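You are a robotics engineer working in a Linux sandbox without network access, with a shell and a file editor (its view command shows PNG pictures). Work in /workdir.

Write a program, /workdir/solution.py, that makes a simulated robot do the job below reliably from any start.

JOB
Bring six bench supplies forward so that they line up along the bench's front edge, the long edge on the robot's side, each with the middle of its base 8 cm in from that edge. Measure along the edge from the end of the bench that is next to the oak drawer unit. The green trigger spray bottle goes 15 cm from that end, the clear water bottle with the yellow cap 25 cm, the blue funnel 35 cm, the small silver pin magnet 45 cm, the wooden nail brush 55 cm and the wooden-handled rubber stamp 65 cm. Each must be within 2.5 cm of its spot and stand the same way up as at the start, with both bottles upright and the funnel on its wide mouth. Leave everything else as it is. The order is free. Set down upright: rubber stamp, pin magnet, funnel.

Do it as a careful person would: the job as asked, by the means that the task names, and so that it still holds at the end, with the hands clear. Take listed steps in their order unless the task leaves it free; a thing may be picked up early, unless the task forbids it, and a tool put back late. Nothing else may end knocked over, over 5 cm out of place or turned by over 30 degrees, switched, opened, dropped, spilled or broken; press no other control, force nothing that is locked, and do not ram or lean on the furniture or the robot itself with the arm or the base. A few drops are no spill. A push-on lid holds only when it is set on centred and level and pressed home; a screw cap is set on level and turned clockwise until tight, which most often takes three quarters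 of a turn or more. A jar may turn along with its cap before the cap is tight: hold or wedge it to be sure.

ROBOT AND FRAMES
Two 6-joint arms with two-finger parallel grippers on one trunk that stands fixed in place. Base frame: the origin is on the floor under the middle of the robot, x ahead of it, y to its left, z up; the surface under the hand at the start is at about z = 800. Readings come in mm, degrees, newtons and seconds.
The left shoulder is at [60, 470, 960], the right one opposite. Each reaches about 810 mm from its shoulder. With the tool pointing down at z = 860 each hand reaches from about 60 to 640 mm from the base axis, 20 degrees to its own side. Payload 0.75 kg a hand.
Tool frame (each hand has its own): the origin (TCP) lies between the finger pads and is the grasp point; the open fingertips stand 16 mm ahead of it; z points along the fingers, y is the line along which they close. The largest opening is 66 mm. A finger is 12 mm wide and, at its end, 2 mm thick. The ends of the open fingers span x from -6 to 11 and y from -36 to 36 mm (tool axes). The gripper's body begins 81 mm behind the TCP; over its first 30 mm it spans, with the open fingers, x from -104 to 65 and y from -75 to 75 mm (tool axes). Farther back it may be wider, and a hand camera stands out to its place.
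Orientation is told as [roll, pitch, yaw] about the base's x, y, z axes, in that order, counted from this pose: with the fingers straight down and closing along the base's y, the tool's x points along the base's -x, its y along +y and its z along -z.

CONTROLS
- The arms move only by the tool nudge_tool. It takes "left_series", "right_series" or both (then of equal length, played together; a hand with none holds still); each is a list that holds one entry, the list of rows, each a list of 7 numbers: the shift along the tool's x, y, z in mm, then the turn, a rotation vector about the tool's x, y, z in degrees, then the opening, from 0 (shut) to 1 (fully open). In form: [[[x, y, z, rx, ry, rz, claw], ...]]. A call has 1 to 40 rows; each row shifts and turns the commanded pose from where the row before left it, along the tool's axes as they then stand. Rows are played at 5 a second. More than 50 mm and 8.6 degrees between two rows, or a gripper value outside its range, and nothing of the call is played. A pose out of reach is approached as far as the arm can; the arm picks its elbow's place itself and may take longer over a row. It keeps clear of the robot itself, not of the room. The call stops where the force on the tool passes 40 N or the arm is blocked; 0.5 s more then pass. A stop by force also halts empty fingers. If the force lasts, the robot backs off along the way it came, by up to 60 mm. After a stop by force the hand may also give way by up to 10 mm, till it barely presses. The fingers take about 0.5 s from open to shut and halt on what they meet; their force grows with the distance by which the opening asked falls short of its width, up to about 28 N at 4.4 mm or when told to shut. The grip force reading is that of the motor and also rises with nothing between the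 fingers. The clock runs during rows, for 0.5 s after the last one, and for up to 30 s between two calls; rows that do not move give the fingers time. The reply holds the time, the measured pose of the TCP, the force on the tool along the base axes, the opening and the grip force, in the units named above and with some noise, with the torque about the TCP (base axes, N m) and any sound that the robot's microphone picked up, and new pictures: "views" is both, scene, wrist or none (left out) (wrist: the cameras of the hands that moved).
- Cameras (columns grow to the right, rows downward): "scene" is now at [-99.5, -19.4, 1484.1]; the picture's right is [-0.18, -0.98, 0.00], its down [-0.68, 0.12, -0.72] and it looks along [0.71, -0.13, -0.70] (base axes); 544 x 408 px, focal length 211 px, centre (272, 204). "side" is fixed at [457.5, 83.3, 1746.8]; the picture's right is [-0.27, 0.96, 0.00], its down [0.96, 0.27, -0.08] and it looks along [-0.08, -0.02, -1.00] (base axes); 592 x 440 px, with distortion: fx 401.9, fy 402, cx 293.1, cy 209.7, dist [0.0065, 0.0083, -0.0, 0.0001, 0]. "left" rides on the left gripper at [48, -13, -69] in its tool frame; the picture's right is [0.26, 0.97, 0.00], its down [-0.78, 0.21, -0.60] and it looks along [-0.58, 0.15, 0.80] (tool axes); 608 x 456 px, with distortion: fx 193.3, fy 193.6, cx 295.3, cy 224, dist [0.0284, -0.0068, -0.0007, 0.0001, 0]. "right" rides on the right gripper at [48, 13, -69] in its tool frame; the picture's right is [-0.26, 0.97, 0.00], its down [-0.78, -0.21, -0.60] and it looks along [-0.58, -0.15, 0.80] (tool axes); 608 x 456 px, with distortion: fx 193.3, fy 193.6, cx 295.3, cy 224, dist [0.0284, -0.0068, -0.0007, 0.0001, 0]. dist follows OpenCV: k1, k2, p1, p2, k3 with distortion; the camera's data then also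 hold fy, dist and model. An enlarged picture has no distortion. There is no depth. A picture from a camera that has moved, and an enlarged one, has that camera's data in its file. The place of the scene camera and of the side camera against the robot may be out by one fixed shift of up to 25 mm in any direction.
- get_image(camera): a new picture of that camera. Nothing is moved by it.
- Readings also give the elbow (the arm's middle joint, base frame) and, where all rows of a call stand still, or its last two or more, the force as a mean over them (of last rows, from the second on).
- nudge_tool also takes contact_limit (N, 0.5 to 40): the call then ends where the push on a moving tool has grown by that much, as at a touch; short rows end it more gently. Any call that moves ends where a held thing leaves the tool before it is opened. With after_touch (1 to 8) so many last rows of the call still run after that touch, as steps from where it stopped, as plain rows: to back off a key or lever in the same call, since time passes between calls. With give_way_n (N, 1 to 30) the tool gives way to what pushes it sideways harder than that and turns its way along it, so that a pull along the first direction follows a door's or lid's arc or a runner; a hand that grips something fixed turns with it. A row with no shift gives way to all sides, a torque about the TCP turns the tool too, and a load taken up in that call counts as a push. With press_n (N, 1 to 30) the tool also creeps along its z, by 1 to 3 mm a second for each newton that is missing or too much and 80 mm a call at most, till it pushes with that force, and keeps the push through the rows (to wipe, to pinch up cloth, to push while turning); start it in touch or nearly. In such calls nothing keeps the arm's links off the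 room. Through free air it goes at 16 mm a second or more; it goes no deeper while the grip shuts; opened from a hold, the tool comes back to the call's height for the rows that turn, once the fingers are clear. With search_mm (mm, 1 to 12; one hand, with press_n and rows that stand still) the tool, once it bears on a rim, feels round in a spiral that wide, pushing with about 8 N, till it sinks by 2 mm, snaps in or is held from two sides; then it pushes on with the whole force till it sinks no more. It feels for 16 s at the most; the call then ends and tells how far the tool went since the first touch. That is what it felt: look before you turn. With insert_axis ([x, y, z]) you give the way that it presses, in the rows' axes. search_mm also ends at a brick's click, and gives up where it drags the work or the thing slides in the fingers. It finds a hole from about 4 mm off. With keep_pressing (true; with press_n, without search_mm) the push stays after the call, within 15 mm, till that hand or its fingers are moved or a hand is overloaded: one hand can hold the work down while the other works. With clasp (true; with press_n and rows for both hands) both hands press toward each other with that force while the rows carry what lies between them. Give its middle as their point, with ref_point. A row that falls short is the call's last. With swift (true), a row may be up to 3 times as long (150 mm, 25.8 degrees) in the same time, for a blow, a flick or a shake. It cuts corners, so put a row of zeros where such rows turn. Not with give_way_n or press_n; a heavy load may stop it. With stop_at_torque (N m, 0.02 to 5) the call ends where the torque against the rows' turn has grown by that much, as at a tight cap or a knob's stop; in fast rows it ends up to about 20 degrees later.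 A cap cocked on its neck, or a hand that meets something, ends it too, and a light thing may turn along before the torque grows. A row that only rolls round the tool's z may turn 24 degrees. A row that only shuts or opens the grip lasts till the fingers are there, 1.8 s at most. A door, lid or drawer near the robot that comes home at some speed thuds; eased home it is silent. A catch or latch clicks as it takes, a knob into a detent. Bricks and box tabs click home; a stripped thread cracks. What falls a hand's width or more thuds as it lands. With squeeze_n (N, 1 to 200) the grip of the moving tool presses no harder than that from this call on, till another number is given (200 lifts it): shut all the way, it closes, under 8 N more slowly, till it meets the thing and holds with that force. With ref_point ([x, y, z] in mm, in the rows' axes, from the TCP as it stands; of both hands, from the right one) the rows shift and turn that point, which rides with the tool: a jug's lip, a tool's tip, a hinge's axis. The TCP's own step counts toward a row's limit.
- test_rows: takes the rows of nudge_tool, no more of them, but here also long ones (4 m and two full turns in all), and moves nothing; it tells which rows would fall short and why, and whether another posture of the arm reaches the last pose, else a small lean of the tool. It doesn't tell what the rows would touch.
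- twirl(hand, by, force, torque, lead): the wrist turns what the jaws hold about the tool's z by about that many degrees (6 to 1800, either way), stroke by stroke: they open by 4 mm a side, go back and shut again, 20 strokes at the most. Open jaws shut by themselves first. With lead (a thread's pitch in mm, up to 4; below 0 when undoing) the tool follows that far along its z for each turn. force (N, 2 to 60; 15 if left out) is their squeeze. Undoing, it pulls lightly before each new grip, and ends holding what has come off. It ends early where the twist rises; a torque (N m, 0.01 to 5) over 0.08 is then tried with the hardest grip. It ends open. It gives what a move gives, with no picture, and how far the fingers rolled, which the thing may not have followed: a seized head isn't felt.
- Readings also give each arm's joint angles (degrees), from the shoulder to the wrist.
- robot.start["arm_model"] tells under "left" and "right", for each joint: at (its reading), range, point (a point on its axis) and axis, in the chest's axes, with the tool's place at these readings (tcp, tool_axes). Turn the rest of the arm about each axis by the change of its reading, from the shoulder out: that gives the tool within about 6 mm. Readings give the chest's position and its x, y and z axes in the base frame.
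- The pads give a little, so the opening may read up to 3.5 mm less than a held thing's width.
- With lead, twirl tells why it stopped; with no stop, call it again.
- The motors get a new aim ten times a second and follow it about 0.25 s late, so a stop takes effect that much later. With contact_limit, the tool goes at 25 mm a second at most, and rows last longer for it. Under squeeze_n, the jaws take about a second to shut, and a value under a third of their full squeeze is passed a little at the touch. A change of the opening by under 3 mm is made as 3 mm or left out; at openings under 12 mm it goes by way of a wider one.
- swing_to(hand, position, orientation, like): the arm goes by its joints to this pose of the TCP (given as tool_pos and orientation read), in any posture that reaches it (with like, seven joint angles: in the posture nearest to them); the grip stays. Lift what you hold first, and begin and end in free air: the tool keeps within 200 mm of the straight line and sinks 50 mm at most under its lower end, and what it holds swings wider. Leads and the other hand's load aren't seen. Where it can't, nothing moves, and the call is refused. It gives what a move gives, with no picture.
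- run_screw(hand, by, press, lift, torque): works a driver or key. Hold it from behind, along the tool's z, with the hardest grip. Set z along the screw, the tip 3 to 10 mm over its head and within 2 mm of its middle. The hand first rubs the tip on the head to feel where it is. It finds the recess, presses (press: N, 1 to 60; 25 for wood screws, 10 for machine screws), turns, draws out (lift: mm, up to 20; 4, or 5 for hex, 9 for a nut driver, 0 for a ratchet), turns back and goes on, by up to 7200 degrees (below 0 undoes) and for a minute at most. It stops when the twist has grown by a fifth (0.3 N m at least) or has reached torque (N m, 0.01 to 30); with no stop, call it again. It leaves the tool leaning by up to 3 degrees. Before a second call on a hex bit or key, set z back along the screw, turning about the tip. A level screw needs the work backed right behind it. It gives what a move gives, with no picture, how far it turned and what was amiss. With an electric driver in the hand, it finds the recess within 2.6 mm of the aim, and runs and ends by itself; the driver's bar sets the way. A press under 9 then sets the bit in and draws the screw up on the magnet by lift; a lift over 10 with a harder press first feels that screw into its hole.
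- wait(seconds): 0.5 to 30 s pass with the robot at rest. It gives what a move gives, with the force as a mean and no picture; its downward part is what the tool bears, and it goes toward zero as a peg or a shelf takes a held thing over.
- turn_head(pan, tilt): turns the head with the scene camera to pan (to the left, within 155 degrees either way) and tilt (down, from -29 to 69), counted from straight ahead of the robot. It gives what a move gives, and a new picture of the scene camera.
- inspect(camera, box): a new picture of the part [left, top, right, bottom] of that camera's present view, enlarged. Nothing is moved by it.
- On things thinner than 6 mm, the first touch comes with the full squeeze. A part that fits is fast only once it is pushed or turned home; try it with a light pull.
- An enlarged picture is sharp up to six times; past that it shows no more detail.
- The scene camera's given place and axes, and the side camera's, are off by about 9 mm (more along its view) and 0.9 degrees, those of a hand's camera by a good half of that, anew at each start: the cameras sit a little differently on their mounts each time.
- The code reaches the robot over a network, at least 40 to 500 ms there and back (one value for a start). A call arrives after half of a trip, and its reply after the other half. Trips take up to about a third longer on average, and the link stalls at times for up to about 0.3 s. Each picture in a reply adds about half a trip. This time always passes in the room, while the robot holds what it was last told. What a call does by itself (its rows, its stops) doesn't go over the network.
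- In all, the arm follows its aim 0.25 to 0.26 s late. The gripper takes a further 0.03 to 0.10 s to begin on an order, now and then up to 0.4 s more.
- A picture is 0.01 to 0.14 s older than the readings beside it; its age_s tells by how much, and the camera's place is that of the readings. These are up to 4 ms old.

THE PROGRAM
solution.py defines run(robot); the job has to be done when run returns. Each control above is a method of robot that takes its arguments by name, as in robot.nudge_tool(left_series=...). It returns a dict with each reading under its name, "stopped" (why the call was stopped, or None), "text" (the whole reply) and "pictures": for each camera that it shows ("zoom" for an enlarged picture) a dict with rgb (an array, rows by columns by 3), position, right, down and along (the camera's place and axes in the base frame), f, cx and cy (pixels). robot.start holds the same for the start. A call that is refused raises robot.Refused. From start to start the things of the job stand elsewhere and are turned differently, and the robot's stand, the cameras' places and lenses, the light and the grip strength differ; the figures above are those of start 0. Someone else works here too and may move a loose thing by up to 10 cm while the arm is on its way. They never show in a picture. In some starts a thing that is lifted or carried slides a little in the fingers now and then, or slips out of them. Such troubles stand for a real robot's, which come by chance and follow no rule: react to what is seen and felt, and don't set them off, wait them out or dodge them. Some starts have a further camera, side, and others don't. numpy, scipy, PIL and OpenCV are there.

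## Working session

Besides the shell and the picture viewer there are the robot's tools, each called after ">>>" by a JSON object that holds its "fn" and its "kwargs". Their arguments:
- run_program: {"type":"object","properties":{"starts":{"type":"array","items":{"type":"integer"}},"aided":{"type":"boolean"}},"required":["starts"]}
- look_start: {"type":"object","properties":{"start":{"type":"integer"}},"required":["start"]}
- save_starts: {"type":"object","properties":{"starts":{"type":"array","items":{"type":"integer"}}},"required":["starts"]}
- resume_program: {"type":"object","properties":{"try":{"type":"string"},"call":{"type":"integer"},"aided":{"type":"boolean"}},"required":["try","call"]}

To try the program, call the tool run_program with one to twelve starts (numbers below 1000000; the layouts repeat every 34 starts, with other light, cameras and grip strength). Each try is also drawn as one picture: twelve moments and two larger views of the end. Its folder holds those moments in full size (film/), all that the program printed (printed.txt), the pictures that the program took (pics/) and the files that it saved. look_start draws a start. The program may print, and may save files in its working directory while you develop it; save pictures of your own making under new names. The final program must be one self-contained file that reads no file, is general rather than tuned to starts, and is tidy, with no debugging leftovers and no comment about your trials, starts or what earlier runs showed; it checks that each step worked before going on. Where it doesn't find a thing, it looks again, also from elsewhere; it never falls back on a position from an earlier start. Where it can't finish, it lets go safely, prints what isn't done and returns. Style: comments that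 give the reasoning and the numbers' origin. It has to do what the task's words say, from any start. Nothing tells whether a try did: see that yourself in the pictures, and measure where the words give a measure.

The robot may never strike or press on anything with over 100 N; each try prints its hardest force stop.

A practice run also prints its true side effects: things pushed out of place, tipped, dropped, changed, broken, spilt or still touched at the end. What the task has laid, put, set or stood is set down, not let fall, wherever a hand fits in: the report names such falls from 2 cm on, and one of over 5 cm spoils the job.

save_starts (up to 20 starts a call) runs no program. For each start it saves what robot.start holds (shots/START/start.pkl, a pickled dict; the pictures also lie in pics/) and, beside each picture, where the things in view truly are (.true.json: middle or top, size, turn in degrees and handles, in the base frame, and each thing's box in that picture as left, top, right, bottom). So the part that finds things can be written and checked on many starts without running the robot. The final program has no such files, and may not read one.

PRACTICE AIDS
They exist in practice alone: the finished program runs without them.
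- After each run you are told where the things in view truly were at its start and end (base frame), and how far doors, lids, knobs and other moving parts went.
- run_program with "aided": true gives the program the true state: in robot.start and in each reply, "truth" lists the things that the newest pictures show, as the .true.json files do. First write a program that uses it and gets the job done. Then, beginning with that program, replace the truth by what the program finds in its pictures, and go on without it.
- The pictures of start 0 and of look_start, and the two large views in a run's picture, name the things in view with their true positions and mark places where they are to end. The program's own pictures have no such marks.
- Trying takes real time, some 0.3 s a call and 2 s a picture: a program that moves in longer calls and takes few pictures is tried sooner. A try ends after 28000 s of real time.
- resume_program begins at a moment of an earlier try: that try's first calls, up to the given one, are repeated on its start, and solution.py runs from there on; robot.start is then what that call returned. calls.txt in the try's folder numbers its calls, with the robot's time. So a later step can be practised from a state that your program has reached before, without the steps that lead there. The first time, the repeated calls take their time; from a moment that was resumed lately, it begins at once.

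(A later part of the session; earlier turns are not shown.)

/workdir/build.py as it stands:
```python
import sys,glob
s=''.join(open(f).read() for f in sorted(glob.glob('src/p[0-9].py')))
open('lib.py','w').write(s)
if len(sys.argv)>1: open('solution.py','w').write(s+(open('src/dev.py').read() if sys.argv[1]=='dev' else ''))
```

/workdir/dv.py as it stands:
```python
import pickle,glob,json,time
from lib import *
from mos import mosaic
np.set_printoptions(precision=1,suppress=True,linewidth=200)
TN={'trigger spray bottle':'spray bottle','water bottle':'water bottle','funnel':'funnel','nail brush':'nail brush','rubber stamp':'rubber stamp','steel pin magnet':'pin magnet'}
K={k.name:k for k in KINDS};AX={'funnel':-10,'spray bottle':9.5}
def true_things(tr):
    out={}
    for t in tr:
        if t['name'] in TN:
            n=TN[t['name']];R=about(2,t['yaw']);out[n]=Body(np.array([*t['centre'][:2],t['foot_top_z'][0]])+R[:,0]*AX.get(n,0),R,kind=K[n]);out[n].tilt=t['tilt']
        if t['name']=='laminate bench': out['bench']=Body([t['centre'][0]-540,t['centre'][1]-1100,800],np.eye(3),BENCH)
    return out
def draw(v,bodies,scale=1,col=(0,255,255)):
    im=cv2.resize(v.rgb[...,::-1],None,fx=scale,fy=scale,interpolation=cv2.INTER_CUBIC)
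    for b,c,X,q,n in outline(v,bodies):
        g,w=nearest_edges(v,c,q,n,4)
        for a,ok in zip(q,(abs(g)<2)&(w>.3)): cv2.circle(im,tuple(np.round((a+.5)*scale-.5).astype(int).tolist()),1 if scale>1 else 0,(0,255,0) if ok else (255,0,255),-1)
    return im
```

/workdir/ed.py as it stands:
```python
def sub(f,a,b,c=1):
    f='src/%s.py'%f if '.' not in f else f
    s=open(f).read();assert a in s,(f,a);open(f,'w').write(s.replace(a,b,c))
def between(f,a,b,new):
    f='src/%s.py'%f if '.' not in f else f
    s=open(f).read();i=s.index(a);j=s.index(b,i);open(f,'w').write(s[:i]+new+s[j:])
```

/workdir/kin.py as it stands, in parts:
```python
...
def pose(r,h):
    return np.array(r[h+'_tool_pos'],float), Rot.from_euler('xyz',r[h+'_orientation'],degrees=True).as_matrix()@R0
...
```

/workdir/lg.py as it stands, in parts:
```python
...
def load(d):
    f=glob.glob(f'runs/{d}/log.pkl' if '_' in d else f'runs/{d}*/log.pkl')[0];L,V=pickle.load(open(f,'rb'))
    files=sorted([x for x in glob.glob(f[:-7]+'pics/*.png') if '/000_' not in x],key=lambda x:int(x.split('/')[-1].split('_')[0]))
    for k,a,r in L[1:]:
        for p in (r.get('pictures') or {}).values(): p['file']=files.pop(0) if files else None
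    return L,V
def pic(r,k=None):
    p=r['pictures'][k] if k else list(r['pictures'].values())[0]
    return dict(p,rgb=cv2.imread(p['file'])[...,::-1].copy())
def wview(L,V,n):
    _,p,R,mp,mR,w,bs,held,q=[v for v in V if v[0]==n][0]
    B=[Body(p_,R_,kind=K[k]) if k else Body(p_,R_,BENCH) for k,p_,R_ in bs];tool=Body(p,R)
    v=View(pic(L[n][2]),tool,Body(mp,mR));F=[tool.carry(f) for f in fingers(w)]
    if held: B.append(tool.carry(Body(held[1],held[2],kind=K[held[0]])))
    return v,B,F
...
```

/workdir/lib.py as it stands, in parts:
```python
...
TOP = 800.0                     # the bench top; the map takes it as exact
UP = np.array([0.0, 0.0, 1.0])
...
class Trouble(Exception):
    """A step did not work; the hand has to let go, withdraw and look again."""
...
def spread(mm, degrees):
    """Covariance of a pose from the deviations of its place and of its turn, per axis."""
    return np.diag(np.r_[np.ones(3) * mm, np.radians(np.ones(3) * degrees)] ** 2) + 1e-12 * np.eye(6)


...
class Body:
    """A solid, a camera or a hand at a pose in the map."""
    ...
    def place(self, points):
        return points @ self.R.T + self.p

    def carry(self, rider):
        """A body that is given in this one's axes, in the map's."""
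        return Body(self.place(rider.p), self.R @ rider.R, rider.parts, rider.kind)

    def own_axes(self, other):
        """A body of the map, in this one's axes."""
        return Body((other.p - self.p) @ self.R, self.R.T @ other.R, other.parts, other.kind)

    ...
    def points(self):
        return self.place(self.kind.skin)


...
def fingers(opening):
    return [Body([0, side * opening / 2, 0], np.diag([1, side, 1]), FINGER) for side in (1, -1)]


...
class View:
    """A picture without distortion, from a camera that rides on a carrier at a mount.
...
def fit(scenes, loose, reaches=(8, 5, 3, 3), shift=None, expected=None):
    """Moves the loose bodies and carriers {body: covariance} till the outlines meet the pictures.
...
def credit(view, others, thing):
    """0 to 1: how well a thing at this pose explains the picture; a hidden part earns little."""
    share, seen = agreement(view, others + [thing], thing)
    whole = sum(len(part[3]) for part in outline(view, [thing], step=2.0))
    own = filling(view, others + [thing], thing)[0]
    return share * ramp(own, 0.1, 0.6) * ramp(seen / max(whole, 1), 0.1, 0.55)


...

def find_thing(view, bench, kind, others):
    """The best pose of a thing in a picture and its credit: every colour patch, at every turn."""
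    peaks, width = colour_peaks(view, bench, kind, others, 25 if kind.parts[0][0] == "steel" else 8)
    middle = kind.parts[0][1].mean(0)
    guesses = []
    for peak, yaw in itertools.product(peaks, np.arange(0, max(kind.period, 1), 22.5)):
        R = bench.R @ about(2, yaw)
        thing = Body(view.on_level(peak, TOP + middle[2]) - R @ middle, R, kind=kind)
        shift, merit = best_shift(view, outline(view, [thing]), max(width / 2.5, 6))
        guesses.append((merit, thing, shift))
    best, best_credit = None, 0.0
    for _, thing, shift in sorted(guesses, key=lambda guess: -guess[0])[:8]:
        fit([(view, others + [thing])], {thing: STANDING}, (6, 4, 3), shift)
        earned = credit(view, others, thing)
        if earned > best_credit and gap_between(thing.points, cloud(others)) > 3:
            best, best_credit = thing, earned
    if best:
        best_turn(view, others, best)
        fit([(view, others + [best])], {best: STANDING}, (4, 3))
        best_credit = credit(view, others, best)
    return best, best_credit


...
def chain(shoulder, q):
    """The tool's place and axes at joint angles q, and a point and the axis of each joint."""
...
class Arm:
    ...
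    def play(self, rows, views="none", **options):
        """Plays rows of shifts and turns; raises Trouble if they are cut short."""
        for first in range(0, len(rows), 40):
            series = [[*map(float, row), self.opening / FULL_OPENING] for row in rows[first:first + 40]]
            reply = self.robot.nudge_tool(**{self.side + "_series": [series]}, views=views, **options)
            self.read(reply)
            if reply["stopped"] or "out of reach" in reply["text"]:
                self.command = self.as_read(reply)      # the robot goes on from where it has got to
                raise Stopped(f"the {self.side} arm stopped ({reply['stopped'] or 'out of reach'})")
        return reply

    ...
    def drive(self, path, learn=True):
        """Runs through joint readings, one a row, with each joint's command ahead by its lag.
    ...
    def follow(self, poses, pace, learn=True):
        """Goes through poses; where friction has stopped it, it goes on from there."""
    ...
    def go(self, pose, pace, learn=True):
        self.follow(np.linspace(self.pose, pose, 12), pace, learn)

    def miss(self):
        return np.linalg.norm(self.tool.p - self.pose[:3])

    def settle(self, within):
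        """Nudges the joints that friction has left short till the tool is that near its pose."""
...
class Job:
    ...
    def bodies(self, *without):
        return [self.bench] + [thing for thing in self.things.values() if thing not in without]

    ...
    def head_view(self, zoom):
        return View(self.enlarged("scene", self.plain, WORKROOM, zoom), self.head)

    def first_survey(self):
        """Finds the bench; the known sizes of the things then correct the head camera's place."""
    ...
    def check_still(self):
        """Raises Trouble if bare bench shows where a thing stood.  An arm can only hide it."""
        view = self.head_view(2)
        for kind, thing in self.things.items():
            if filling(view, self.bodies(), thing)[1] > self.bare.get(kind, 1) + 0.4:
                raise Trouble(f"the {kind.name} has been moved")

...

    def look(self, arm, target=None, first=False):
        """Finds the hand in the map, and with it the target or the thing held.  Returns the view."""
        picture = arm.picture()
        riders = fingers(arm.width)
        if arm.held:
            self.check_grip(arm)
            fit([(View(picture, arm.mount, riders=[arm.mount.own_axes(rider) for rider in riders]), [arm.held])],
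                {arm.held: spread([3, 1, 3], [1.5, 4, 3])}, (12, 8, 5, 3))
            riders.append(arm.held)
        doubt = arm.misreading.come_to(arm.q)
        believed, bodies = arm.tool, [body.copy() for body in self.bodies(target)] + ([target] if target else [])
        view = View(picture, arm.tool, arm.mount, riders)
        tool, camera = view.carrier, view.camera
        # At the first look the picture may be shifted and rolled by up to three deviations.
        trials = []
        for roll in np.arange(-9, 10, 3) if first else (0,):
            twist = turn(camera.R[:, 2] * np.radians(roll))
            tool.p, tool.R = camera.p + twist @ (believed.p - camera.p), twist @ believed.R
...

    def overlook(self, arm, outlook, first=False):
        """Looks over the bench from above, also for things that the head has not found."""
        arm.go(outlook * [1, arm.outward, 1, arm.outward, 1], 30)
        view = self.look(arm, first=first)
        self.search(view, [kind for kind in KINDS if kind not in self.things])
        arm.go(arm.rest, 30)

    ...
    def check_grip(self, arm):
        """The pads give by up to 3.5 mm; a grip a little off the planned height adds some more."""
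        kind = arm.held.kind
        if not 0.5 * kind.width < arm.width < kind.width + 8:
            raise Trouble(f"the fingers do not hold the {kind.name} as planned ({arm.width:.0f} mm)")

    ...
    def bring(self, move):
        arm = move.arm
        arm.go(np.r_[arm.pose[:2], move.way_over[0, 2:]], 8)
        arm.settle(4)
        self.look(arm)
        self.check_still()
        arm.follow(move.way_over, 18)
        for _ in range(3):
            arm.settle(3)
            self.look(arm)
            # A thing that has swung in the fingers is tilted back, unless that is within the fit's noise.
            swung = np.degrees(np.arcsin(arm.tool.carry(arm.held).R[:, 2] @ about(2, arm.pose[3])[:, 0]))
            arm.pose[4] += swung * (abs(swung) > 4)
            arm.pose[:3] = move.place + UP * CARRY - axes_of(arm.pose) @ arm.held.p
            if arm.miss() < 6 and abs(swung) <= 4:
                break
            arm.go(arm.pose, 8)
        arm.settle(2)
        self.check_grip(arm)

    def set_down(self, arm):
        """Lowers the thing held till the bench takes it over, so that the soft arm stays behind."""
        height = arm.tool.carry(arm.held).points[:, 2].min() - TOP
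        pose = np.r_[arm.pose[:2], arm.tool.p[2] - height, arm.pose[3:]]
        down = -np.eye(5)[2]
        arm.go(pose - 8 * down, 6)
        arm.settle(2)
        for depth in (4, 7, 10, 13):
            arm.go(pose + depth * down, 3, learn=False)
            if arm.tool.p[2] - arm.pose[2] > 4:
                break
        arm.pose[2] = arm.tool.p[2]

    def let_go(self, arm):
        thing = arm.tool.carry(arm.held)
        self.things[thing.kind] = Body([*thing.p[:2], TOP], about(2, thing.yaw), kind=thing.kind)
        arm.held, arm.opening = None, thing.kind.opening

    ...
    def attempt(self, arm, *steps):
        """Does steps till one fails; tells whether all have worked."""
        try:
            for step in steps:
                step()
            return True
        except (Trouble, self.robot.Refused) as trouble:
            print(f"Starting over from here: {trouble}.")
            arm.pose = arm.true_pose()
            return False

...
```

View /workdir/v/a.png

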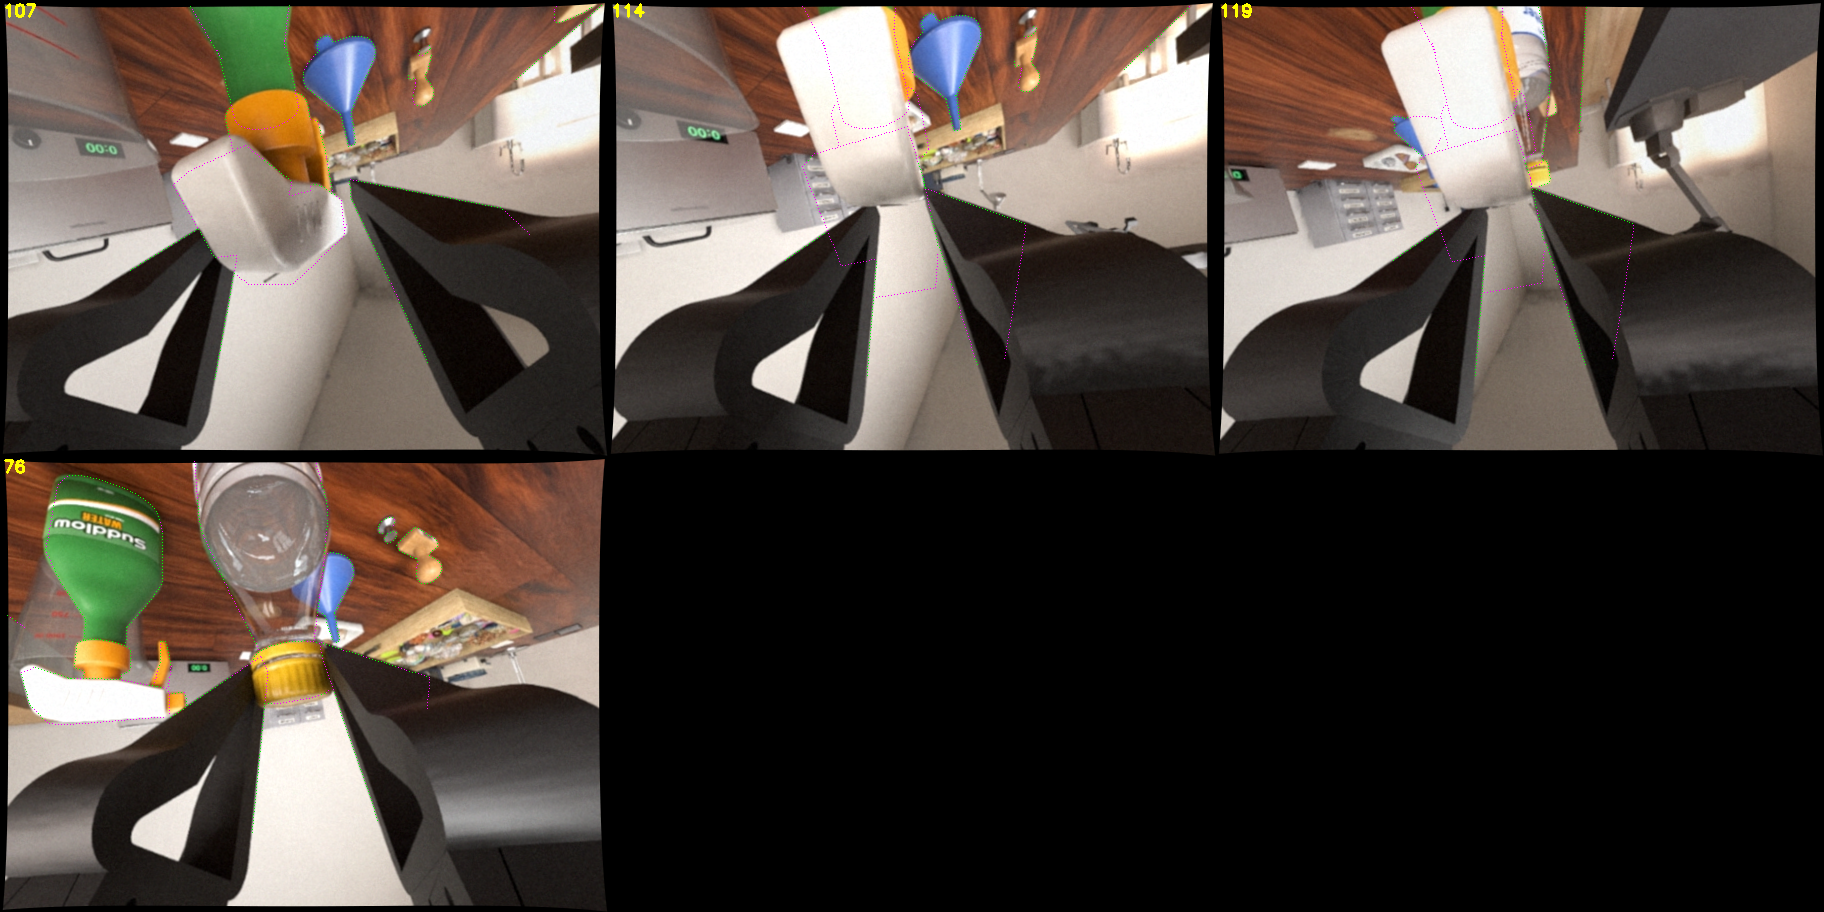

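```bash
cd /workdir && cat > ch3.py <<'EOF'
from ed import *
sub('p1','''def find_thing(view''','''def sunk(view, others, thing):
    """How far below its believed place a picture clearly shows a thing that hangs in the fingers."""
    drops, credits = (0, 8, 16, 24), []
    for drop in drops:
        lower = Body(thing.p - drop * UP, thing.R, kind=thing.kind)
        fit([(view, others + [lower])], {lower: spread(2.5, 1.5)}, (5, 3))
        credits.append(credit(view, others, lower))
    sunk.credits = credits
    return drops[np.argmax(credits)] if max(credits) > max(credits[0] + 0.2, 0.4) else 0


def find_thing(view''')
EOF
python3 ch3.py; python3 build.py; cat > t25.py <<'EOF'
from lg import *
np.set_printoptions(precision=2,suppress=True,linewidth=200)
class Replay:
    Refused=Exception
    def __init__(s,L): s.L=L;s.start=dict(L[0][2]);s.i=0
    def nxt(s,name):
        s.i+=1
        while s.L[s.i][0]!=name: s.i+=1
        r=dict(s.L[s.i][2]);r['pictures']={k:pic(r,k) for k in r['pictures']};return r
    def turn_head(s,**k): return s.nxt('turn_head')
    def inspect(s,**k): return s.nxt('inspect')
for d in sys.argv[1:]:
    L,V=load(d);R=Replay(L);job=Job(R);job.first_survey();last=-9
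    for v in V:
        if not v[7]: continue
        n=v[0];view,B,F=wview(L,V,n);th=B.pop();view.riders=fingers(v[5])
        a=sunk(view,B,th);ca=np.array(sunk.credits);t='-'
        if L[n+1][0]=='inspect':
            R.i=n;hv=job.head_view(2);b=sunk(hv,B,th);t='%d %s'%(b,np.array(sunk.credits))
        print(d[4:],n,th.kind.name[:5],'wrist',a,ca,'head',t,'<<<' if a or t[0] not in '-0' else '')
EOF
OMP_NUM_THREADS=1 python3 t25.py 012_start13 012_start14 012_start821 > o1.txt 2>&1 & OMP_NUM_THREADS=1 python3 t25.py 012_start15 012_start16 012_start720 > o2.txt 2>&1; wait; head -30 o1.txt; echo; cat o1.txt o2.txt | grep '<<<'; cat o1.txt o2.txt | wc -l
```

```text
start13 46 nail  wrist 0 [0.69 0.15 0.06 0.03] head 0 [0.36 0.36 0.16 0.06] 
start13 50 nail  wrist 0 [0.69 0.17 0.06 0.04] head - 
start13 76 water wrist 0 [0.53 0.21 0.09 0.01] head 0 [0. 0. 0. 0.] 
start13 80 water wrist 0 [0.57 0.31 0.13 0.01] head - 
start13 82 water wrist 0 [0.62 0.31 0.13 0.01] head - 
start13 114 spray wrist 24 [0.08 0.17 0.29 0.58] head 24 [0.2  0.3  0.78 0.83] <<<
start13 119 spray wrist 24 [0.06 0.2  0.42 0.62] head - <<<
start13 164 rubbe wrist 0 [0.76 0.57 0.27 0.24] head 0 [0.8  0.78 0.17 0.04] 
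start13 169 rubbe wrist 0 [0.91 0.47 0.31 0.28] head - 
start13 196 pin m wrist 0 [0.8  0.7  0.03 0.07] head 0 [0.45 0.18 0.11 0.14] 
start13 200 pin m wrist 0 [0.79 0.56 0.05 0.07] head - 
start13 228 funne wrist 0 [0.72 0.67 0.2  0.12] head 0 [0.75 0.74 0.14 0.05] 
start13 233 funne wrist 0 [0.71 0.3  0.18 0.06] head - 
start14 44 nail  wrist 0 [0.68 0.25 0.15 0.08] head 0 [0.3  0.15 0.05 0.03] 
start14 48 nail  wrist 0 [0.67 0.22 0.12 0.1 ] head - 
start14 80 water wrist 0 [0.72 0.54 0.22 0.05] head 0 [0. 0. 0. 0.] 
start14 84 water wrist 0 [0.63 0.48 0.28 0.06] head - 
start14 86 water wrist 0 [0.6  0.47 0.26 0.04] head - 
start14 118 spray wrist 0 [0.5  0.33 0.3  0.05] head 0 [0.81 0.77 0.26 0.11] 
start14 122 spray wrist 0 [0.57 0.4  0.35 0.07] head - 
start14 124 spray wrist 0 [0.56 0.36 0.36 0.07] head - 
start14 155 rubbe wrist 0 [0.88 0.09 0.08 0.04] head 0 [0.77 0.8  0.11 0.07] 
start14 160 rubbe wrist 0 [0.84 0.4  0.   0.04] head - 
start14 194 pin m wrist 0 [0.83 0.7  0.06 0.08] head 0 [0.53 0.18 0.09 0.18] 
start14 199 pin m wrist 0 [0.78 0.52 0.05 0.11] head - 
start14 227 funne wrist 0 [0.67 0.36 0.21 0.11] head 0 [0.73 0.68 0.08 0.09] 
start14 232 funne wrist 0 [0.81 0.21 0.13 0.05] head - 
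start821 44 water wrist 0 [0.73 0.29 0.02 0.  ] head 0 [0. 0. 0. 0.] 
start821 49 water wrist 0 [0.69 0.13 0.04 0.01] head - 
start821 78 rubbe wrist 0 [0.68 0.55 0.16 0.02] head 0 [0.74 0.72 0.17 0.04] 

start13 114 spray wrist 24 [0.08 0.17 0.29 0.58] head 24 [0.2  0.3  0.78 0.83] <<<
start13 119 spray wrist 24 [0.06 0.2  0.42 0.62] head - <<<
85
```

```bash
cd /workdir && cat > ch4.py <<'EOF'
from ed import *
sub('p1','''    sunk.credits = credits
''','')
between('p4','''        if arm.held:
            self.check_grip(arm)
            fit([(View''','''        doubt = arm.mis''','''        if arm.held:
            self.find_held(arm, picture, riders)
            riders.append(arm.held)
''')
sub('p4','''    def look(self, arm''','''    def find_held(self, arm, picture, riders):
        """Finds how the thing sits in the fingers: first whether it has slid down, then finely."""
        self.check_grip(arm)
        tool = arm.tool
        arm.held.p -= UP @ tool.R * sunk(View(picture, tool, arm.mount, riders), self.bodies(), tool.carry(arm.held))
        view = View(picture, arm.mount, riders=[arm.mount.own_axes(rider) for rider in riders])
        fit([(view, [arm.held])], {arm.held: spread([3, 1, 3], [1.5, 4, 3])}, (12, 8, 5, 3))

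    def look(self, arm''')
sub('p4','''        self.look(arm)
        self.check_still()
        arm.follow(move.way_over, 18)
''','''        self.look(arm)
        if (arm.tool.R @ arm.held.place(UP * move.thing.kind.height))[2] < -12:
            raise Trouble(f"the {move.thing.kind.name} has slid in the fingers")
        self.check_still()
        arm.follow(move.way_over, 18)
''')
between('p4','    def set_down(','    def let_go','''    def set_down(self, arm):
        """Lowers the thing held till the bench takes it over, so that the soft arm stays behind.

        In free air the hand stays within 4 mm of a short step down and 12 mm of a long one.
        """
        level = arm.tool.p[2] - (arm.tool.carry(arm.held).points[:, 2].min() - TOP)
        for above in (8, -4, -7, -10, -13):
            arm.go(np.r_[arm.pose[:2], level + above, arm.pose[3:]], 6 if above > 0 else 3, learn=False)
            behind, arm.pose[2] = arm.tool.p[2] - arm.pose[2], arm.tool.p[2]
            if behind > (12 if above > 0 else 4):
                break
            if above > 0:
                arm.settle(2)
        if behind > 8:      # it has touched early: take the push back before the fingers open
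            arm.drive(arm.q[None], learn=False)

''')
sub('p4','''            print(f"Starting over from here: {trouble}.")''','''            print(f"Setback: {trouble}.")''')
sub('p2','''({reply['stopped'] or 'out of reach'})")''','''({(reply['stopped'] or 'out of reach')[:90]})")''')
EOF
python3 ch4.py; python3 build.py dev; cat > t26.py <<'EOF'
from lg import *
np.set_printoptions(precision=1,suppress=True,linewidth=200)
# in the set-down: z of the reading minus z asked, call by call
for d in sorted(glob.glob('runs/%s*/drives.pkl'%sys.argv[1])):
    D=pickle.load(open(d,'rb'));out=[];prev=None
    for i,side,q0,path,q,qc,sense,held,learn in D:
        sh=np.array([60,470*(1 if side=='left' else -1),960.])
        z=lambda q:chain(sh,q)[0][2]
        if held and z(q0)-z(path[-1])>12 and len(path)<12: out.append('|%s %.0f'%(held[:3],z(q)-z(path[-1])))
        elif held and not learn: out.append('%.0f'%(z(q)-z(path[-1])))
    print(d[5:18],' '.join(out))
EOF
python3 t26.py 012
```

```text
012_start13/d |nai -2 3 6 |wat 1 -0 3 6 |spr 18 |spr 17 |spr 15 |spr 15 |spr 14 |spr 14 |spr 20 |rub 1 |rub 5 |pin 3 4 6 |fun 1 |fun 4
012_start14/d |nai -1 4 7 |wat -1 2 5 |spr -0 1 4 |rub -0 |rub 8 |pin 1 |pin 4 6 |fun 3 4
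012_start15/d |nai -1 4 7 |spr 1 3 6 |pin 0 |pin 3 5 4 |wat 5 |wat -1 5 |rub 0 |rub 6 |fun -1 4
012_start16/d |pin -1 5 |spr -2 7 |rub -0 7 |wat -3 |wat 4 7 |nai -2 5 |fun 0 |fun 4 6
012_start517/ |wat -1 0 3 6 |nai 1 |nai 4 |spr -0 3 6 |pin -1 5 |fun 3 |fun 5 |rub -1 6
012_start618/ |spr -5 4 6 |rub -0 |rub 6 |pin 1 |pin 3 5 |fun 14 |fun 7 |fun 4 5 |fun 4 5 |wat 3 6 |wat 3 3 6 |nai 2 5
012_start720/ |spr -2 3 6 |rub 1 |rub 6 |pin 1 |pin 4 6 |fun -5 |fun 3 6 5 |wat -0 4 7 |nai 1 |nai 4 6
012_start821/ |wat -1 5 |rub -0 6 4 7 |spr 1 |spr 7 |pin 1 |pin 4 |fun -1 6 |nai 0 4 6
```

```bash
cd /workdir && grep -n -A28 'MOVE.*funnel' runs/012_start618/dev.txt | cut -c1-220 | head -50
```

```text
43:MOVE@130 t222 funnel left [682.4 190.1 900.  -50.   60. ] -> [ 384.    65.5  930.  -110.    60. ] cost 4.1
44-  look@137 l d [-0.1  0.2  1. ] [-0.  -0.2  0.2] agree 0.3 0.3 1.0 0.7 - - - target d[ 0.9 -0.2] cr0.95 
45-  look@139 l d [-0.4  0.2  0.7] [ 0.1 -0.   0.1] agree 0.5 0.2 1.0 0.7 - - - target d[ 0.8 -0.3] cr0.96 
46-  look@141 l d [ 0.2 -0.4 -0.3] [ 0.  -0.2  0.1] agree 0.8 0.4 0.8 - - - - target d[-0.1 -0.1] cr0.84 
47-     settle 1.5: 1.6 -> 1.3 in 1
48-  gripped w 14.0 miss [-0.1 -1.3 -0.4]
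49-  look@145 l d [ 0.2 -0.1  0.7] [-0.  -0.1  0.1] agree 0.7 0.3 - - - -  held d[ 1.1 -0.2 -1.5] lean0.2 z28.1 w14.0 true e[-0.2 -1.6] z28.0 lean0
50-  look@149 l d [-0.5 -0.5  1.2] [-0.1 -0.1 -0.2] agree 0.9 - 0.9 0.9 - -  held d[1.2 0.  2.7] lean5.5 z29.4 w11.6 true e[-0.7 -1.7] z0.0 lean0
51-  look@151 l d [ 0.  -0.2  0.4] [ 0. -0. -0.] agree 0.9 - 0.8 0.9 - -  held d[1.9 0.1 2.3] lean4.1 z28.4 w11.6 true e[ -3.7 -10.7] z0.0 lean1
52-     settle 2.0: 3.5 -> 1.7 in 2
53-     settle 2.0: 14.5 -> 1.0 in 3
54-  down@159 z -1.7 calls 6
55-survey@168 spray [ 81 144] e[1 1] water [307 349] e[0 1] funne [ 86 371] e[1 1] rubbe [ 84 648] e[0 0] nail  [244 319] e[0 0] pin m [ 81 455] e[0 1] clutter 349
56:MOVE@168 t292 funnel left [ 390.4   80.5  900.  -110.    30. ] -> [ 384.    65.5  930.  -110.    30. ] cost 2.1
57-  look@175 l d [-0.8  1.3 -0.9] [-0.2  0.1 -0. ] agree 0.6 0.6 0.9 0.8 - - 0.9 target d[-0.7 -1.3] cr0.91 
58-  look@177 l d [-0.8 -0.1 -1. ] [-0.1  0.   0. ] agree 0.7 0.6 0.9 0.6 - - 0.9 target d[-0.4  0.7] cr0.89 
59-  look@179 l d [-0.4 -0.2 -0.6] [-0.1  0.1  0.1] agree 0.7 - 0.8 0.5 - - 0.9 target d[-0.2  0.3] cr0.88 
60-  gripped w 16.8 miss [-1.1 -0.  -1.8]
61-  look@182 l d [ 0.3 -0.4  0.8] [ 0.1 -0.1 -0. ] agree 0.7 0.4 0.9 0.6 - -  held d[-0.3 -0.2 -0.8] lean0.5 z34.3 w16.8 true e[-1.1  0.1] z33.0 lean0
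62-  look@186 l d [-0.1 -0.1  0.4] [ 0.1 -0.1  0.1] agree 0.6 - 0.9 0.6 - -  held d[-0.  -0.1 -0.1] lean0.5 z34.0 w16.8 true e[-0.2  0.1] z32.0 lean0
63-     settle 2.0: 4.1 -> 1.6 in 1
64-     settle 2.0: 4.6 -> 1.4 in 1
65-  down@190 z 0.3 calls 3
66-survey@199 spray [ 81 144] e[1 1] water [307 349] e[0 1] funne [ 83 356] e[1 1] rubbe [ 83 648] e[-1  0] nail  [244 319] e[0 0] pin m [ 81 455] e[0 1] clutter 347
67-MOVE@199 t346 water bottle left [ 610.7   58.9 1007.   -60.    70. ] -> [ 384.3  -46.5 1037.   -90.    70. ] cost 8.8
68-  look@206 l d [0.9 0.1 1.9] [-0.1  0.1  0.3] agree 0.8 0.6 - 0.4 - - - target d[ 0.1 -0.2] cr0.60 
69-  look@208 l d [-0.1  0.2  0.9] [ 0.1 -0.  -0. ] agree 0.8 0.5 - - - - - target d[0.4 0. ] cr0.54 
70-  look@210 l d [-0.5  0.2 -0.4] [-0.  -0.1 -0. ] agree 0.5 0.4 - - - - - target d[ 0.8 -0.2] cr0.41 
71-     settle 1.5: 2.4 -> 1.2 in 1
72-  gripped w 27.6 miss [ 0.8 -0.8 -1. ]
73-!! call 218 stopped in row 8 (left hand): the force on the tool passed its limit at 40 N (the readings are from after the stop); the commanded pose is now the measured one []
74-     settle 4.0: 17.6 -> 13.2 in 5
75-  look@219 l d [ 0.   0.  -0.5] [ 0. -0. -0.] agree 0.3 - - - - -  held d[-0.   0.  -0.1] lean2.1 z17.8 w27.6 true e[-3.3  1.1] z16.0 lean3
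76-!! call 222 stopped in row 9 (left hand): the force on the tool passed its limit at 40 N (the readings are from after the stop); the commanded pose is now the measured one []
77-!! call 223 stopped in row 6 (left hand): the force on the tool passed its limit at 40 N (the readings are from after the stop); the commanded pose is now the measured one []
78-!! call 224 stopped in row 11 (left hand): the force on the tool passed its limit at 40 N (the readings are from after the stop); the commanded pose is now the measured one []
79-     settle 2.0: 3.8 -> 6.7 in 5
80-  down@232 z -0.7 calls 8
81-survey@244 spray [ 81 144] e[1 1] water [299 380] e[-1  0] funne [ 83 356] e[1 1] rubbe [ 83 648] e[-1  0] nail  [244 319] e[0 0] pin m [ 81 455] e[0 1] clutter 339
82-MOVE@244 t460 water bottle left [ 602.9   90.5 1007.   -30.    50. ] -> [ 384.3  -46.5 1037.   -40.    50. ] cost 7.2
83-  look@250 l d [-0.2 -0.2 -0.4] [-0. -0. -0.] agree 0.8 - - - - - 0.8 target d[0.1 0.2] cr0.77 
84-  look@253 l d [-0.3  0.4 -0.1] [ 0.1  0.1 -0.1] agree 0.8 - - - - - 0.7 target d[ 0.1 -0.2] cr0.74 
```

```bash
cd /workdir && python3 - <<'EOF'
from ed import *
sub('p1','drops, credits = (0, 8, 16, 24), []','drops, credits = (0, 8, 16, 24, 32), []')
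EOF
python3 build.py dev; cat > t25.py <<'EOF'
from lg import *
import lib
np.set_printoptions(precision=2,suppress=True,linewidth=200)
N=0
for d in sys.argv[1:]:
    L,V=load(d)
    for v in V:
        if not v[7]: continue
        n=v[0];view,B,F=wview(L,V,n);th=B.pop();view.riders=fingers(v[5])
        a=sunk(view,B,th);N+=1
        tr=[t for t in L[n][2].get('truth') or [] if th.kind.name.split()[0] in t['name']]
        z=tr[0]['foot_top_z'][0]-TOP if tr else np.nan
        if a or abs(th.p[2]-TOP-z)>6: print(d,n,th.kind.name[:5],'wrist',a,'believed %.0f true %.0f'%(th.p[2]-TOP,z))
print(N)
EOF
OMP_NUM_THREADS=1 python3 t25.py $(cd runs; ls -d 012_start{517,618} 011_*) > o1.txt 2>&1 & OMP_NUM_THREADS=1 python3 t25.py $(cd runs; ls -d 010_*) > o2.txt 2>&1; wait; cat o1.txt o2.txt
```

```text
012_start618 149 funne wrist 32 believed 29 true 0
012_start618 151 funne wrist 32 believed 28 true 0
122
78
```

```bash
cd /workdir && ls runs/012_start14 | head -20; ls runs/012_start14/pics | head -5; du -sh runs; df -h . | tail -1; python3 - <<'EOF'
from ed import *
sub('p4','''    def overlook(self''','''    def overlook(self''')
EOF
python3 build.py dev
```

```text
calls.txt
dev.txt
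drives.pkl
film
film.png
log.pkl
pics
printed.txt
solution.py
000_left.json
000_left.png
000_right.json
000_right.png
000_scene.json
1.6G	runs
/dev/vda        252G  3.2G   78G   4% /
```

>>> {"fn": "run_program", "kwargs": {"starts": [1026,1035,1025,1033,1037,1048]}}

```text
start 1026: the program ran to its end; ended at 540 s after 271 calls; force stops 1, the hardest at 40 N; side effects: none; picture: runs/018_start1026/film.png
truly, at the start (base frame, mm): nail brush middle [564.0, 19.0, 817.0], turned -90.0 degrees; laminate bench middle [860.0, 800.0, 400.0], turned -90.0 degrees; rubber stamp middle [618.0, 328.0, 839.0], turned -90.0 degrees; steel pin magnet middle [553.0, 296.0, 813.0], turned 108.0 degrees; trigger spray bottle middle [518.0, -123.0, 912.0], turned -90.0 degrees; water bottle middle [627.0, 48.0, 906.0], turned 180.0 degrees; funnel middle [700.0, 170.0, 862.0], turned -90.0 degrees; lid middle [627.0, 48.0, 1010.0], turned 180.0 degrees; spray bottle trigger middle [518.0, -92.0, 980.0], turned to -0.0 degrees (shut 0.0, open 20.0)
truly, at the end (base frame, mm): nail brush middle [404.0, 246.0, 817.0], turned 4.0 degrees; laminate bench middle [860.0, 800.0, 400.0], turned -90.0 degrees; rubber stamp middle [406.0, 348.0, 839.0], turned -90.0 degrees; steel pin magnet middle [403.0, 151.0, 813.0], turned 108.0 degrees; trigger spray bottle middle [407.0, -152.0, 912.0], turned -149.0 degrees; water bottle middle [398.0, -59.0, 906.0], turned -170.0 degrees; funnel middle [396.0, 47.0, 862.0], turned -140.0 degrees; spray bottle trigger middle [434.0, -137.0, 980.0], turned to -0.0 degrees (shut 0.0, open 20.0); lid middle [398.0, -59.0, 1010.0], turned -170.0 degrees; big amethyst cluster middle [662.0, 577.0, 829.0], turned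 -90.0 degrees
truly, parts that move: spray bottle trigger turns from 0 (shut) to 20 (open) degrees: -0 at the start, -0 to -0 on the way, -0 at the end
Setback: the nail brush is not where it was.

start 1035: the program ran to its end; ended at 490 s after 380 calls; force stops 4, the hardest at 40 N; side effects: none; picture: runs/018_start1035/film.png
truly, at the start (base frame, mm): nail brush middle [477.0, 128.0, 817.0], turned -90.0 degrees; laminate bench middle [860.0, 750.0, 400.0], turned -90.0 degrees; rubber stamp middle [540.0, 287.0, 839.0], turned -90.0 degrees; steel pin magnet middle [530.0, 175.0, 813.0], turned 42.0 degrees; trigger spray bottle middle [505.0, -181.0, 912.0], turned -90.0 degrees; water bottle middle [600.0, -10.0, 906.0], turned -90.0 degrees; funnel middle [700.0, 120.0, 862.0], turned -90.0 degrees; spray bottle trigger middle [505.0, -150.0, 980.0], turned to -0.0 degrees (shut 0.0, open 20.0); lid middle [600.0, -10.0, 1010.0], turned -90.0 degrees
truly, at the end (base frame, mm): nail brush middle [401.0, 199.0, 817.0], turned -55.0 degrees; laminate bench middle [860.0, 750.0, 400.0], turned -90.0 degrees; rubber stamp middle [400.0, 300.0, 839.0], turned -90.0 degrees; steel pin magnet middle [402.0, 104.0, 813.0], turned 43.0 degrees; trigger spray bottle middle [402.0, -201.0, 912.0], turned -141.0 degrees; water bottle middle [401.0, -112.0, 906.0], turned -132.0 degrees; funnel middle [395.0, -1.0, 862.0], turned -142.0 degrees; spray bottle trigger middle [426.0, -182.0, 980.0], turned to -0.0 degrees (shut 0.0, open 20.0); lid middle [401.0, -112.0, 1010.0], turned -132.0 degrees; big amethyst cluster middle [662.0, 527.0, 829.0], turned -90.0 degrees
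truly, parts that move: spray bottle trigger turns from 0 (shut) to 20 (open) degrees: -0 at the start, -0 to -0 on the way, -0 at the end
Setback: the nail brush is not where it was.
Setback: the water bottle is not where it was.
Setback: the left arm is stopped again and again.

start 1025: the program ran to its end; ended at 440 s after 278 calls; force stops 1, the hardest at 40 N; side effects: none; picture: runs/018_start1025/film.png
truly, at the start (base frame, mm): nail brush middle [411.0, 138.0, 817.0], turned -90.0 degrees; laminate bench middle [810.0, 750.0, 400.0], turned -90.0 degrees; rubber stamp middle [606.0, 404.0, 839.0], turned -90.0 degrees; steel pin magnet middle [478.0, 120.0, 813.0], turned 123.0 degrees; trigger spray bottle middle [623.0, -160.0, 912.0], turned -90.0 degrees; water bottle middle [550.0, -10.0, 906.0], turned -90.0 degrees; funnel middle [650.0, 120.0, 862.0], turned -90.0 degrees; lid middle [550.0, -10.0, 1010.0], turned -90.0 degrees; spray bottle trigger middle [623.0, -129.0, 980.0], turned to -0.0 degrees (shut 0.0, open 20.0)
truly, at the end (base frame, mm): nail brush middle [352.0, 196.0, 817.0], turned -50.0 degrees; laminate bench middle [810.0, 750.0, 400.0], turned -90.0 degrees; rubber stamp middle [352.0, 295.0, 839.0], turned -101.0 degrees; steel pin magnet middle [349.0, 97.0, 813.0], turned 134.0 degrees; trigger spray bottle middle [344.0, -185.0, 912.0], turned -68.0 degrees; water bottle middle [351.0, -107.0, 906.0], turned -91.0 degrees; funnel middle [344.0, -5.0, 862.0], turned -140.0 degrees; spray bottle trigger middle [333.0, -156.0, 980.0], turned to -0.0 degrees (shut 0.0, open 20.0); lid middle [351.0, -107.0, 1010.0], turned -91.0 degrees; big amethyst cluster middle [612.0, 527.0, 829.0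], turned -90.0 degrees; pale amethyst middle [659.0, 509.0, 829.0], turned -90.0 degrees; small bismuth bar middle [603.0, 599.0, 812.0], turned -90.0 degrees
truly, parts that move: spray bottle trigger turns from 0 (shut) to 20 (open) degrees: -0 at the start, -0 to -0 on the way, -0 at the end; ultrasonic bath timer knob turns from 0 (shut) to 270 (open) degrees: 0 at the start, 0 to 0 on the way, 0 at the end; ultrasonic bath power button slides from 0 (shut) to 2 (open) mm: -0 at the start, -0 to -0 on the way, -0 at the end

start 1033: the program ran to its end; ended at 490 s after 322 calls; force stops 1, the hardest at 40 N; side effects: none; picture: runs/018_start1033/film.png
truly, at the start (base frame, mm): nail brush middle [363.0, 58.0, 817.0], turned -90.0 degrees; laminate bench middle [810.0, 750.0, 400.0], turned -90.0 degrees; rubber stamp middle [531.0, 232.0, 839.0], turned -90.0 degrees; steel pin magnet middle [531.0, 158.0, 813.0], turned -23.0 degrees; trigger spray bottle middle [630.0, -146.0, 912.0], turned -90.0 degrees; water bottle middle [493.0, -53.0, 906.0], turned -89.0 degrees; funnel middle [650.0, 120.0, 862.0], turned -90.0 degrees; lid middle [493.0, -53.0, 1010.0], turned -89.0 degrees; spray bottle trigger middle [630.0, -115.0, 980.0], turned to -0.0 degrees (shut 0.0, open 20.0)
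truly, at the end (base frame, mm): nail brush middle [353.0, 197.0, 817.0], turned -89.0 degrees; laminate bench middle [810.0, 750.0, 400.0], turned -90.0 degrees; rubber stamp middle [351.0, 301.0, 839.0], turned -90.0 degrees; steel pin magnet middle [350.0, 103.0, 813.0], turned -41.0 degrees; trigger spray bottle middle [366.0, -199.0, 913.0], turned -169.0 degrees; water bottle middle [352.0, -104.0, 906.0], turned -89.0 degrees; funnel middle [341.0, -3.0, 862.0], turned -139.0 degrees; lid middle [352.0, -104.0, 1010.0], turned -89.0 degrees; big amethyst cluster middle [612.0, 527.0, 829.0], turned -90.0 degrees; pale amethyst middle [659.0, 509.0, 829.0], turned -90.0 degrees
truly, parts that move: spray bottle trigger turns from 0 (shut) to 20 (open) degrees: -0 at the start, -0 to -0 on the way, -0 at the end; ultrasonic bath timer knob turns from 0 (shut) to 270 (open) degrees: 0 at the start, 0 to 0 on the way, 0 at the end; ultrasonic bath power button slides from 0 (shut) to 2 (open) mm: -0 at the start, -0 to -0 on the way, -0 at the end
Setback: the right arm stopped (stopped in row 3 (right hand): the held thing left the tool; the commanded pose is now the).
Setback: the right arm stopped (stopped in row 4 (right hand): the force on the tool passed its limit at 40 N (the reading).

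start 1037: the program ran to its end; ended at 492 s after 265 calls; force stops 1, the hardest at 40 N; side effects: none; picture: runs/018_start1037/film.png
truly, at the start (base frame, mm): nail brush middle [415.0, 89.0, 817.0], turned -90.0 degrees; laminate bench middle [810.0, 800.0, 400.0], turned -90.0 degrees; rubber stamp middle [603.0, 379.0, 839.0], turned -90.0 degrees; steel pin magnet middle [518.0, 144.0, 813.0], turned 27.0 degrees; trigger spray bottle middle [447.0, -124.0, 912.0], turned -90.0 degrees; water bottle middle [619.0, 10.0, 906.0], turned 90.0 degrees; funnel middle [650.0, 170.0, 862.0], turned -90.0 degrees; spray bottle trigger middle [447.0, -93.0, 980.0], turned to -0.0 degrees (shut 0.0, open 20.0); lid middle [619.0, 10.0, 1010.0], turned 90.0 degrees
truly, at the end (base frame, mm): nail brush middle [353.0, 249.0, 817.0], turned -90.0 degrees; laminate bench middle [810.0, 800.0, 400.0], turned -90.0 degrees; rubber stamp middle [353.0, 349.0, 839.0], turned -89.0 degrees; steel pin magnet middle [350.0, 151.0, 813.0], turned 67.0 degrees; trigger spray bottle middle [359.0, -149.0, 912.0], turned -140.0 degrees; water bottle middle [352.0, -70.0, 906.0], turned 121.0 degrees; funnel middle [360.0, 49.0, 862.0], turned -40.0 degrees; spray bottle trigger middle [383.0, -130.0, 980.0], turned to -0.0 degrees (shut 0.0, open 20.0); lid middle [352.0, -70.0, 1010.0], turned 121.0 degrees; big amethyst cluster middle [612.0, 577.0, 829.0], turned -90.0 degrees; pale amethyst middle [659.0, 559.0, 829.0], turned -90.0 degrees
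truly, parts that move: spray bottle trigger turns from 0 (shut) to 20 (open) degrees: -0 at the start, -0 to -0 on the way, -0 at the end
Setback: the water bottle is not where it was.

start 1048: the program ran to its end; ended at 416 s after 262 calls; force stops 1, the hardest at 40 N; side effects: none; picture: runs/018_start1048/film.png
truly, at the start (base frame, mm): nail brush middle [481.0, 19.0, 817.0], turned -90.0 degrees; laminate bench middle [810.0, 700.0, 400.0], turned -90.0 degrees; rubber stamp middle [589.0, 298.0, 839.0], turned -90.0 degrees; steel pin magnet middle [439.0, 118.0, 813.0], turned 21.0 degrees; trigger spray bottle middle [633.0, -151.0, 912.0], turned -90.0 degrees; water bottle middle [550.0, -60.0, 906.0], turned -90.0 degrees; funnel middle [650.0, 70.0, 862.0], turned -90.0 degrees; lid middle [550.0, -60.0, 1010.0], turned -90.0 degrees; spray bottle trigger middle [633.0, -120.0, 980.0], turned to -0.0 degrees (shut 0.0, open 20.0)
truly, at the end (base frame, mm): nail brush middle [351.0, 146.0, 817.0], turned -90.0 degrees; laminate bench middle [810.0, 700.0, 400.0], turned -90.0 degrees; rubber stamp middle [352.0, 246.0, 839.0], turned -90.0 degrees; steel pin magnet middle [351.0, 51.0, 813.0], turned 22.0 degrees; trigger spray bottle middle [353.0, -243.0, 912.0], turned -51.0 degrees; water bottle middle [349.0, -155.0, 906.0], turned -88.0 degrees; funnel middle [342.0, -52.0, 862.0], turned -140.0 degrees; spray bottle trigger middle [334.0, -219.0, 980.0], turned to -0.0 degrees (shut 0.0, open 20.0); lid middle [349.0, -155.0, 1010.0], turned -88.0 degrees; big amethyst cluster middle [612.0, 477.0, 829.0], turned -90.0 degrees; pale amethyst middle [659.0, 459.0, 829.0], turned -90.0 degrees; long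 dark amethyst middle [655.0, 509.0, 824.0], turned -90.0 degrees
truly, parts that move: spray bottle trigger turns from 0 (shut) to 20 (open) degrees: -0 at the start, -0 to -0 on the way, -0 at the end; ultrasonic bath timer knob turns from 0 (shut) to 270 (open) degrees: 0 at the start, 0 to 0 on the way, 0 at the end; ultrasonic bath power button slides from 0 (shut) to 2 (open) mm: -0 at the start, -0 to -0 on the way, -0 at the end
```

```bash
cd /workdir && cat > ev.sh <<'EOF'
# events of runs: ev.sh 018
for d in runs/$1*; do echo "== ${d#runs/}"; grep -E 'MOVE|!!|TROUB|gripped|down@|END|Trace|Error' $d/dev.txt | grep -v 'TROUBLE in \(drive\|take\|set_down\|settle\)' | sed 's/  */ /g; s/\[ /[/g; s/ (.* hand): the / /; s/ on the tool.*//; s/;.*//; s/stopped in //; s/ miss.*//; s/\.0\b//g; s/\. / /g; s/\.\]/]/g' | awk '/^MOVE/{printf "%s%s", (line~/!!|TROUB|Error/?line "\n":""), ""; line=$0; next} /^END/{printf "%s%s\n", (line~/!!|TROUB|Error/?line "\n":""), $0; next} {line=line " |" $0}' | cut -c1-330; done
EOF
bash ev.sh 018
```

```text
== 018_start1025
MOVE@122 t205 water bottle left [566.6 -22 1007 -20 70 ] -> [366.3 -118.9 1037 -20 70 ] cost 2.8 | gripped w 27.8 |!! call 138 row 3 force | down@166 z 12.2 calls 8
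END t 439.3 calls 279 real 567 rss 202
== 018_start1026
MOVE@164 t318 water bottle left [614.1 57.6 1007 -10 70 ] -> [388.7 -49.6 1037 0 70 ] cost 8.7 | gripped w 27.5 |!! call 181 row 3 force | down@196 z 1.9 calls 2
MOVE@205 t397 nail brush left [551.4 27.2 825 -70 40 ] -> [385.4 256.4 855 10 40 ] cost 6 | TROUBLE in look the nail brush is not where it was
END t 535.9 calls 272 real 630 rss 195
== 018_start1033
MOVE@202 t316 spray bottle right [635.7 -151.1 1008 70 70 ] -> [529.3 -105.2 1038 100 70 ] cost 3.2 | gripped w 24.1 |!! call 223 row 3 held thing left the tool
MOVE@232 t363 spray bottle right [639.1 -145.8 1008 50 70 ] -> [352.9 -197.5 1038 100 70 ] cost 5.8 | gripped w 23.9 |!! call 255 row 4 force | down@263 z -0.8 calls 8
END t 488.6 calls 323 real 575 rss 193
== 018_start1035
MOVE@78 t105 nail brush left [482.2 115.8 825 -100 10 ] -> [406.4 187.4 855 -110 10 ] cost 1.3 | TROUBLE in look the nail brush is not where it was
MOVE@140 t185 water bottle left [604.8 -21.1 1007 -60 80 ] -> [408.5 -118.6 1037 -100 80 ] cost 5.7 | TROUBLE in look the water bottle is not where it was
MOVE@295 t386 water bottle left [604.8 -21.1 1007 -40 60 ] -> [408.5 -118.6 1037 -20 60 ] cost 7.3 | gripped w 28.1 |!! call 321 row 3 force |!! call 322 row 6 force |!! call 323 row 6 force |!! call 324 row 4 force | down@326 z 0.7 calls 3
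END t 489.1 calls 381 real 623 rss 241
== 018_start1037
MOVE@197 t357 water bottle left [630.5 5.6 1007 -60 80 ] -> [503.5 -101.1 1037 -80 80 ] cost 5.2 | TROUBLE in look the water bottle is not where it was
MOVE@218 t400 water bottle left [630.5 5.6 1007 -20 80 ] -> [363.2 -63.1 1037 10 80 ] cost 12.7 | gripped w 27.6 |!! call 239 row 3 force | down@256 z 0.4 calls 7
END t 489 calls 266 real 578 rss 194
== 018_start1048
MOVE@190 t306 spray bottle right [629.7 -152.3 1008 70 80 ] -> [345.3 -248.8 1038 110 80 ] cost 10.2 | gripped w 24.4 |!! call 209 row 3 force | down@219 z 4.4 calls 3
END t 415.1 calls 263 real 520 rss 193
```

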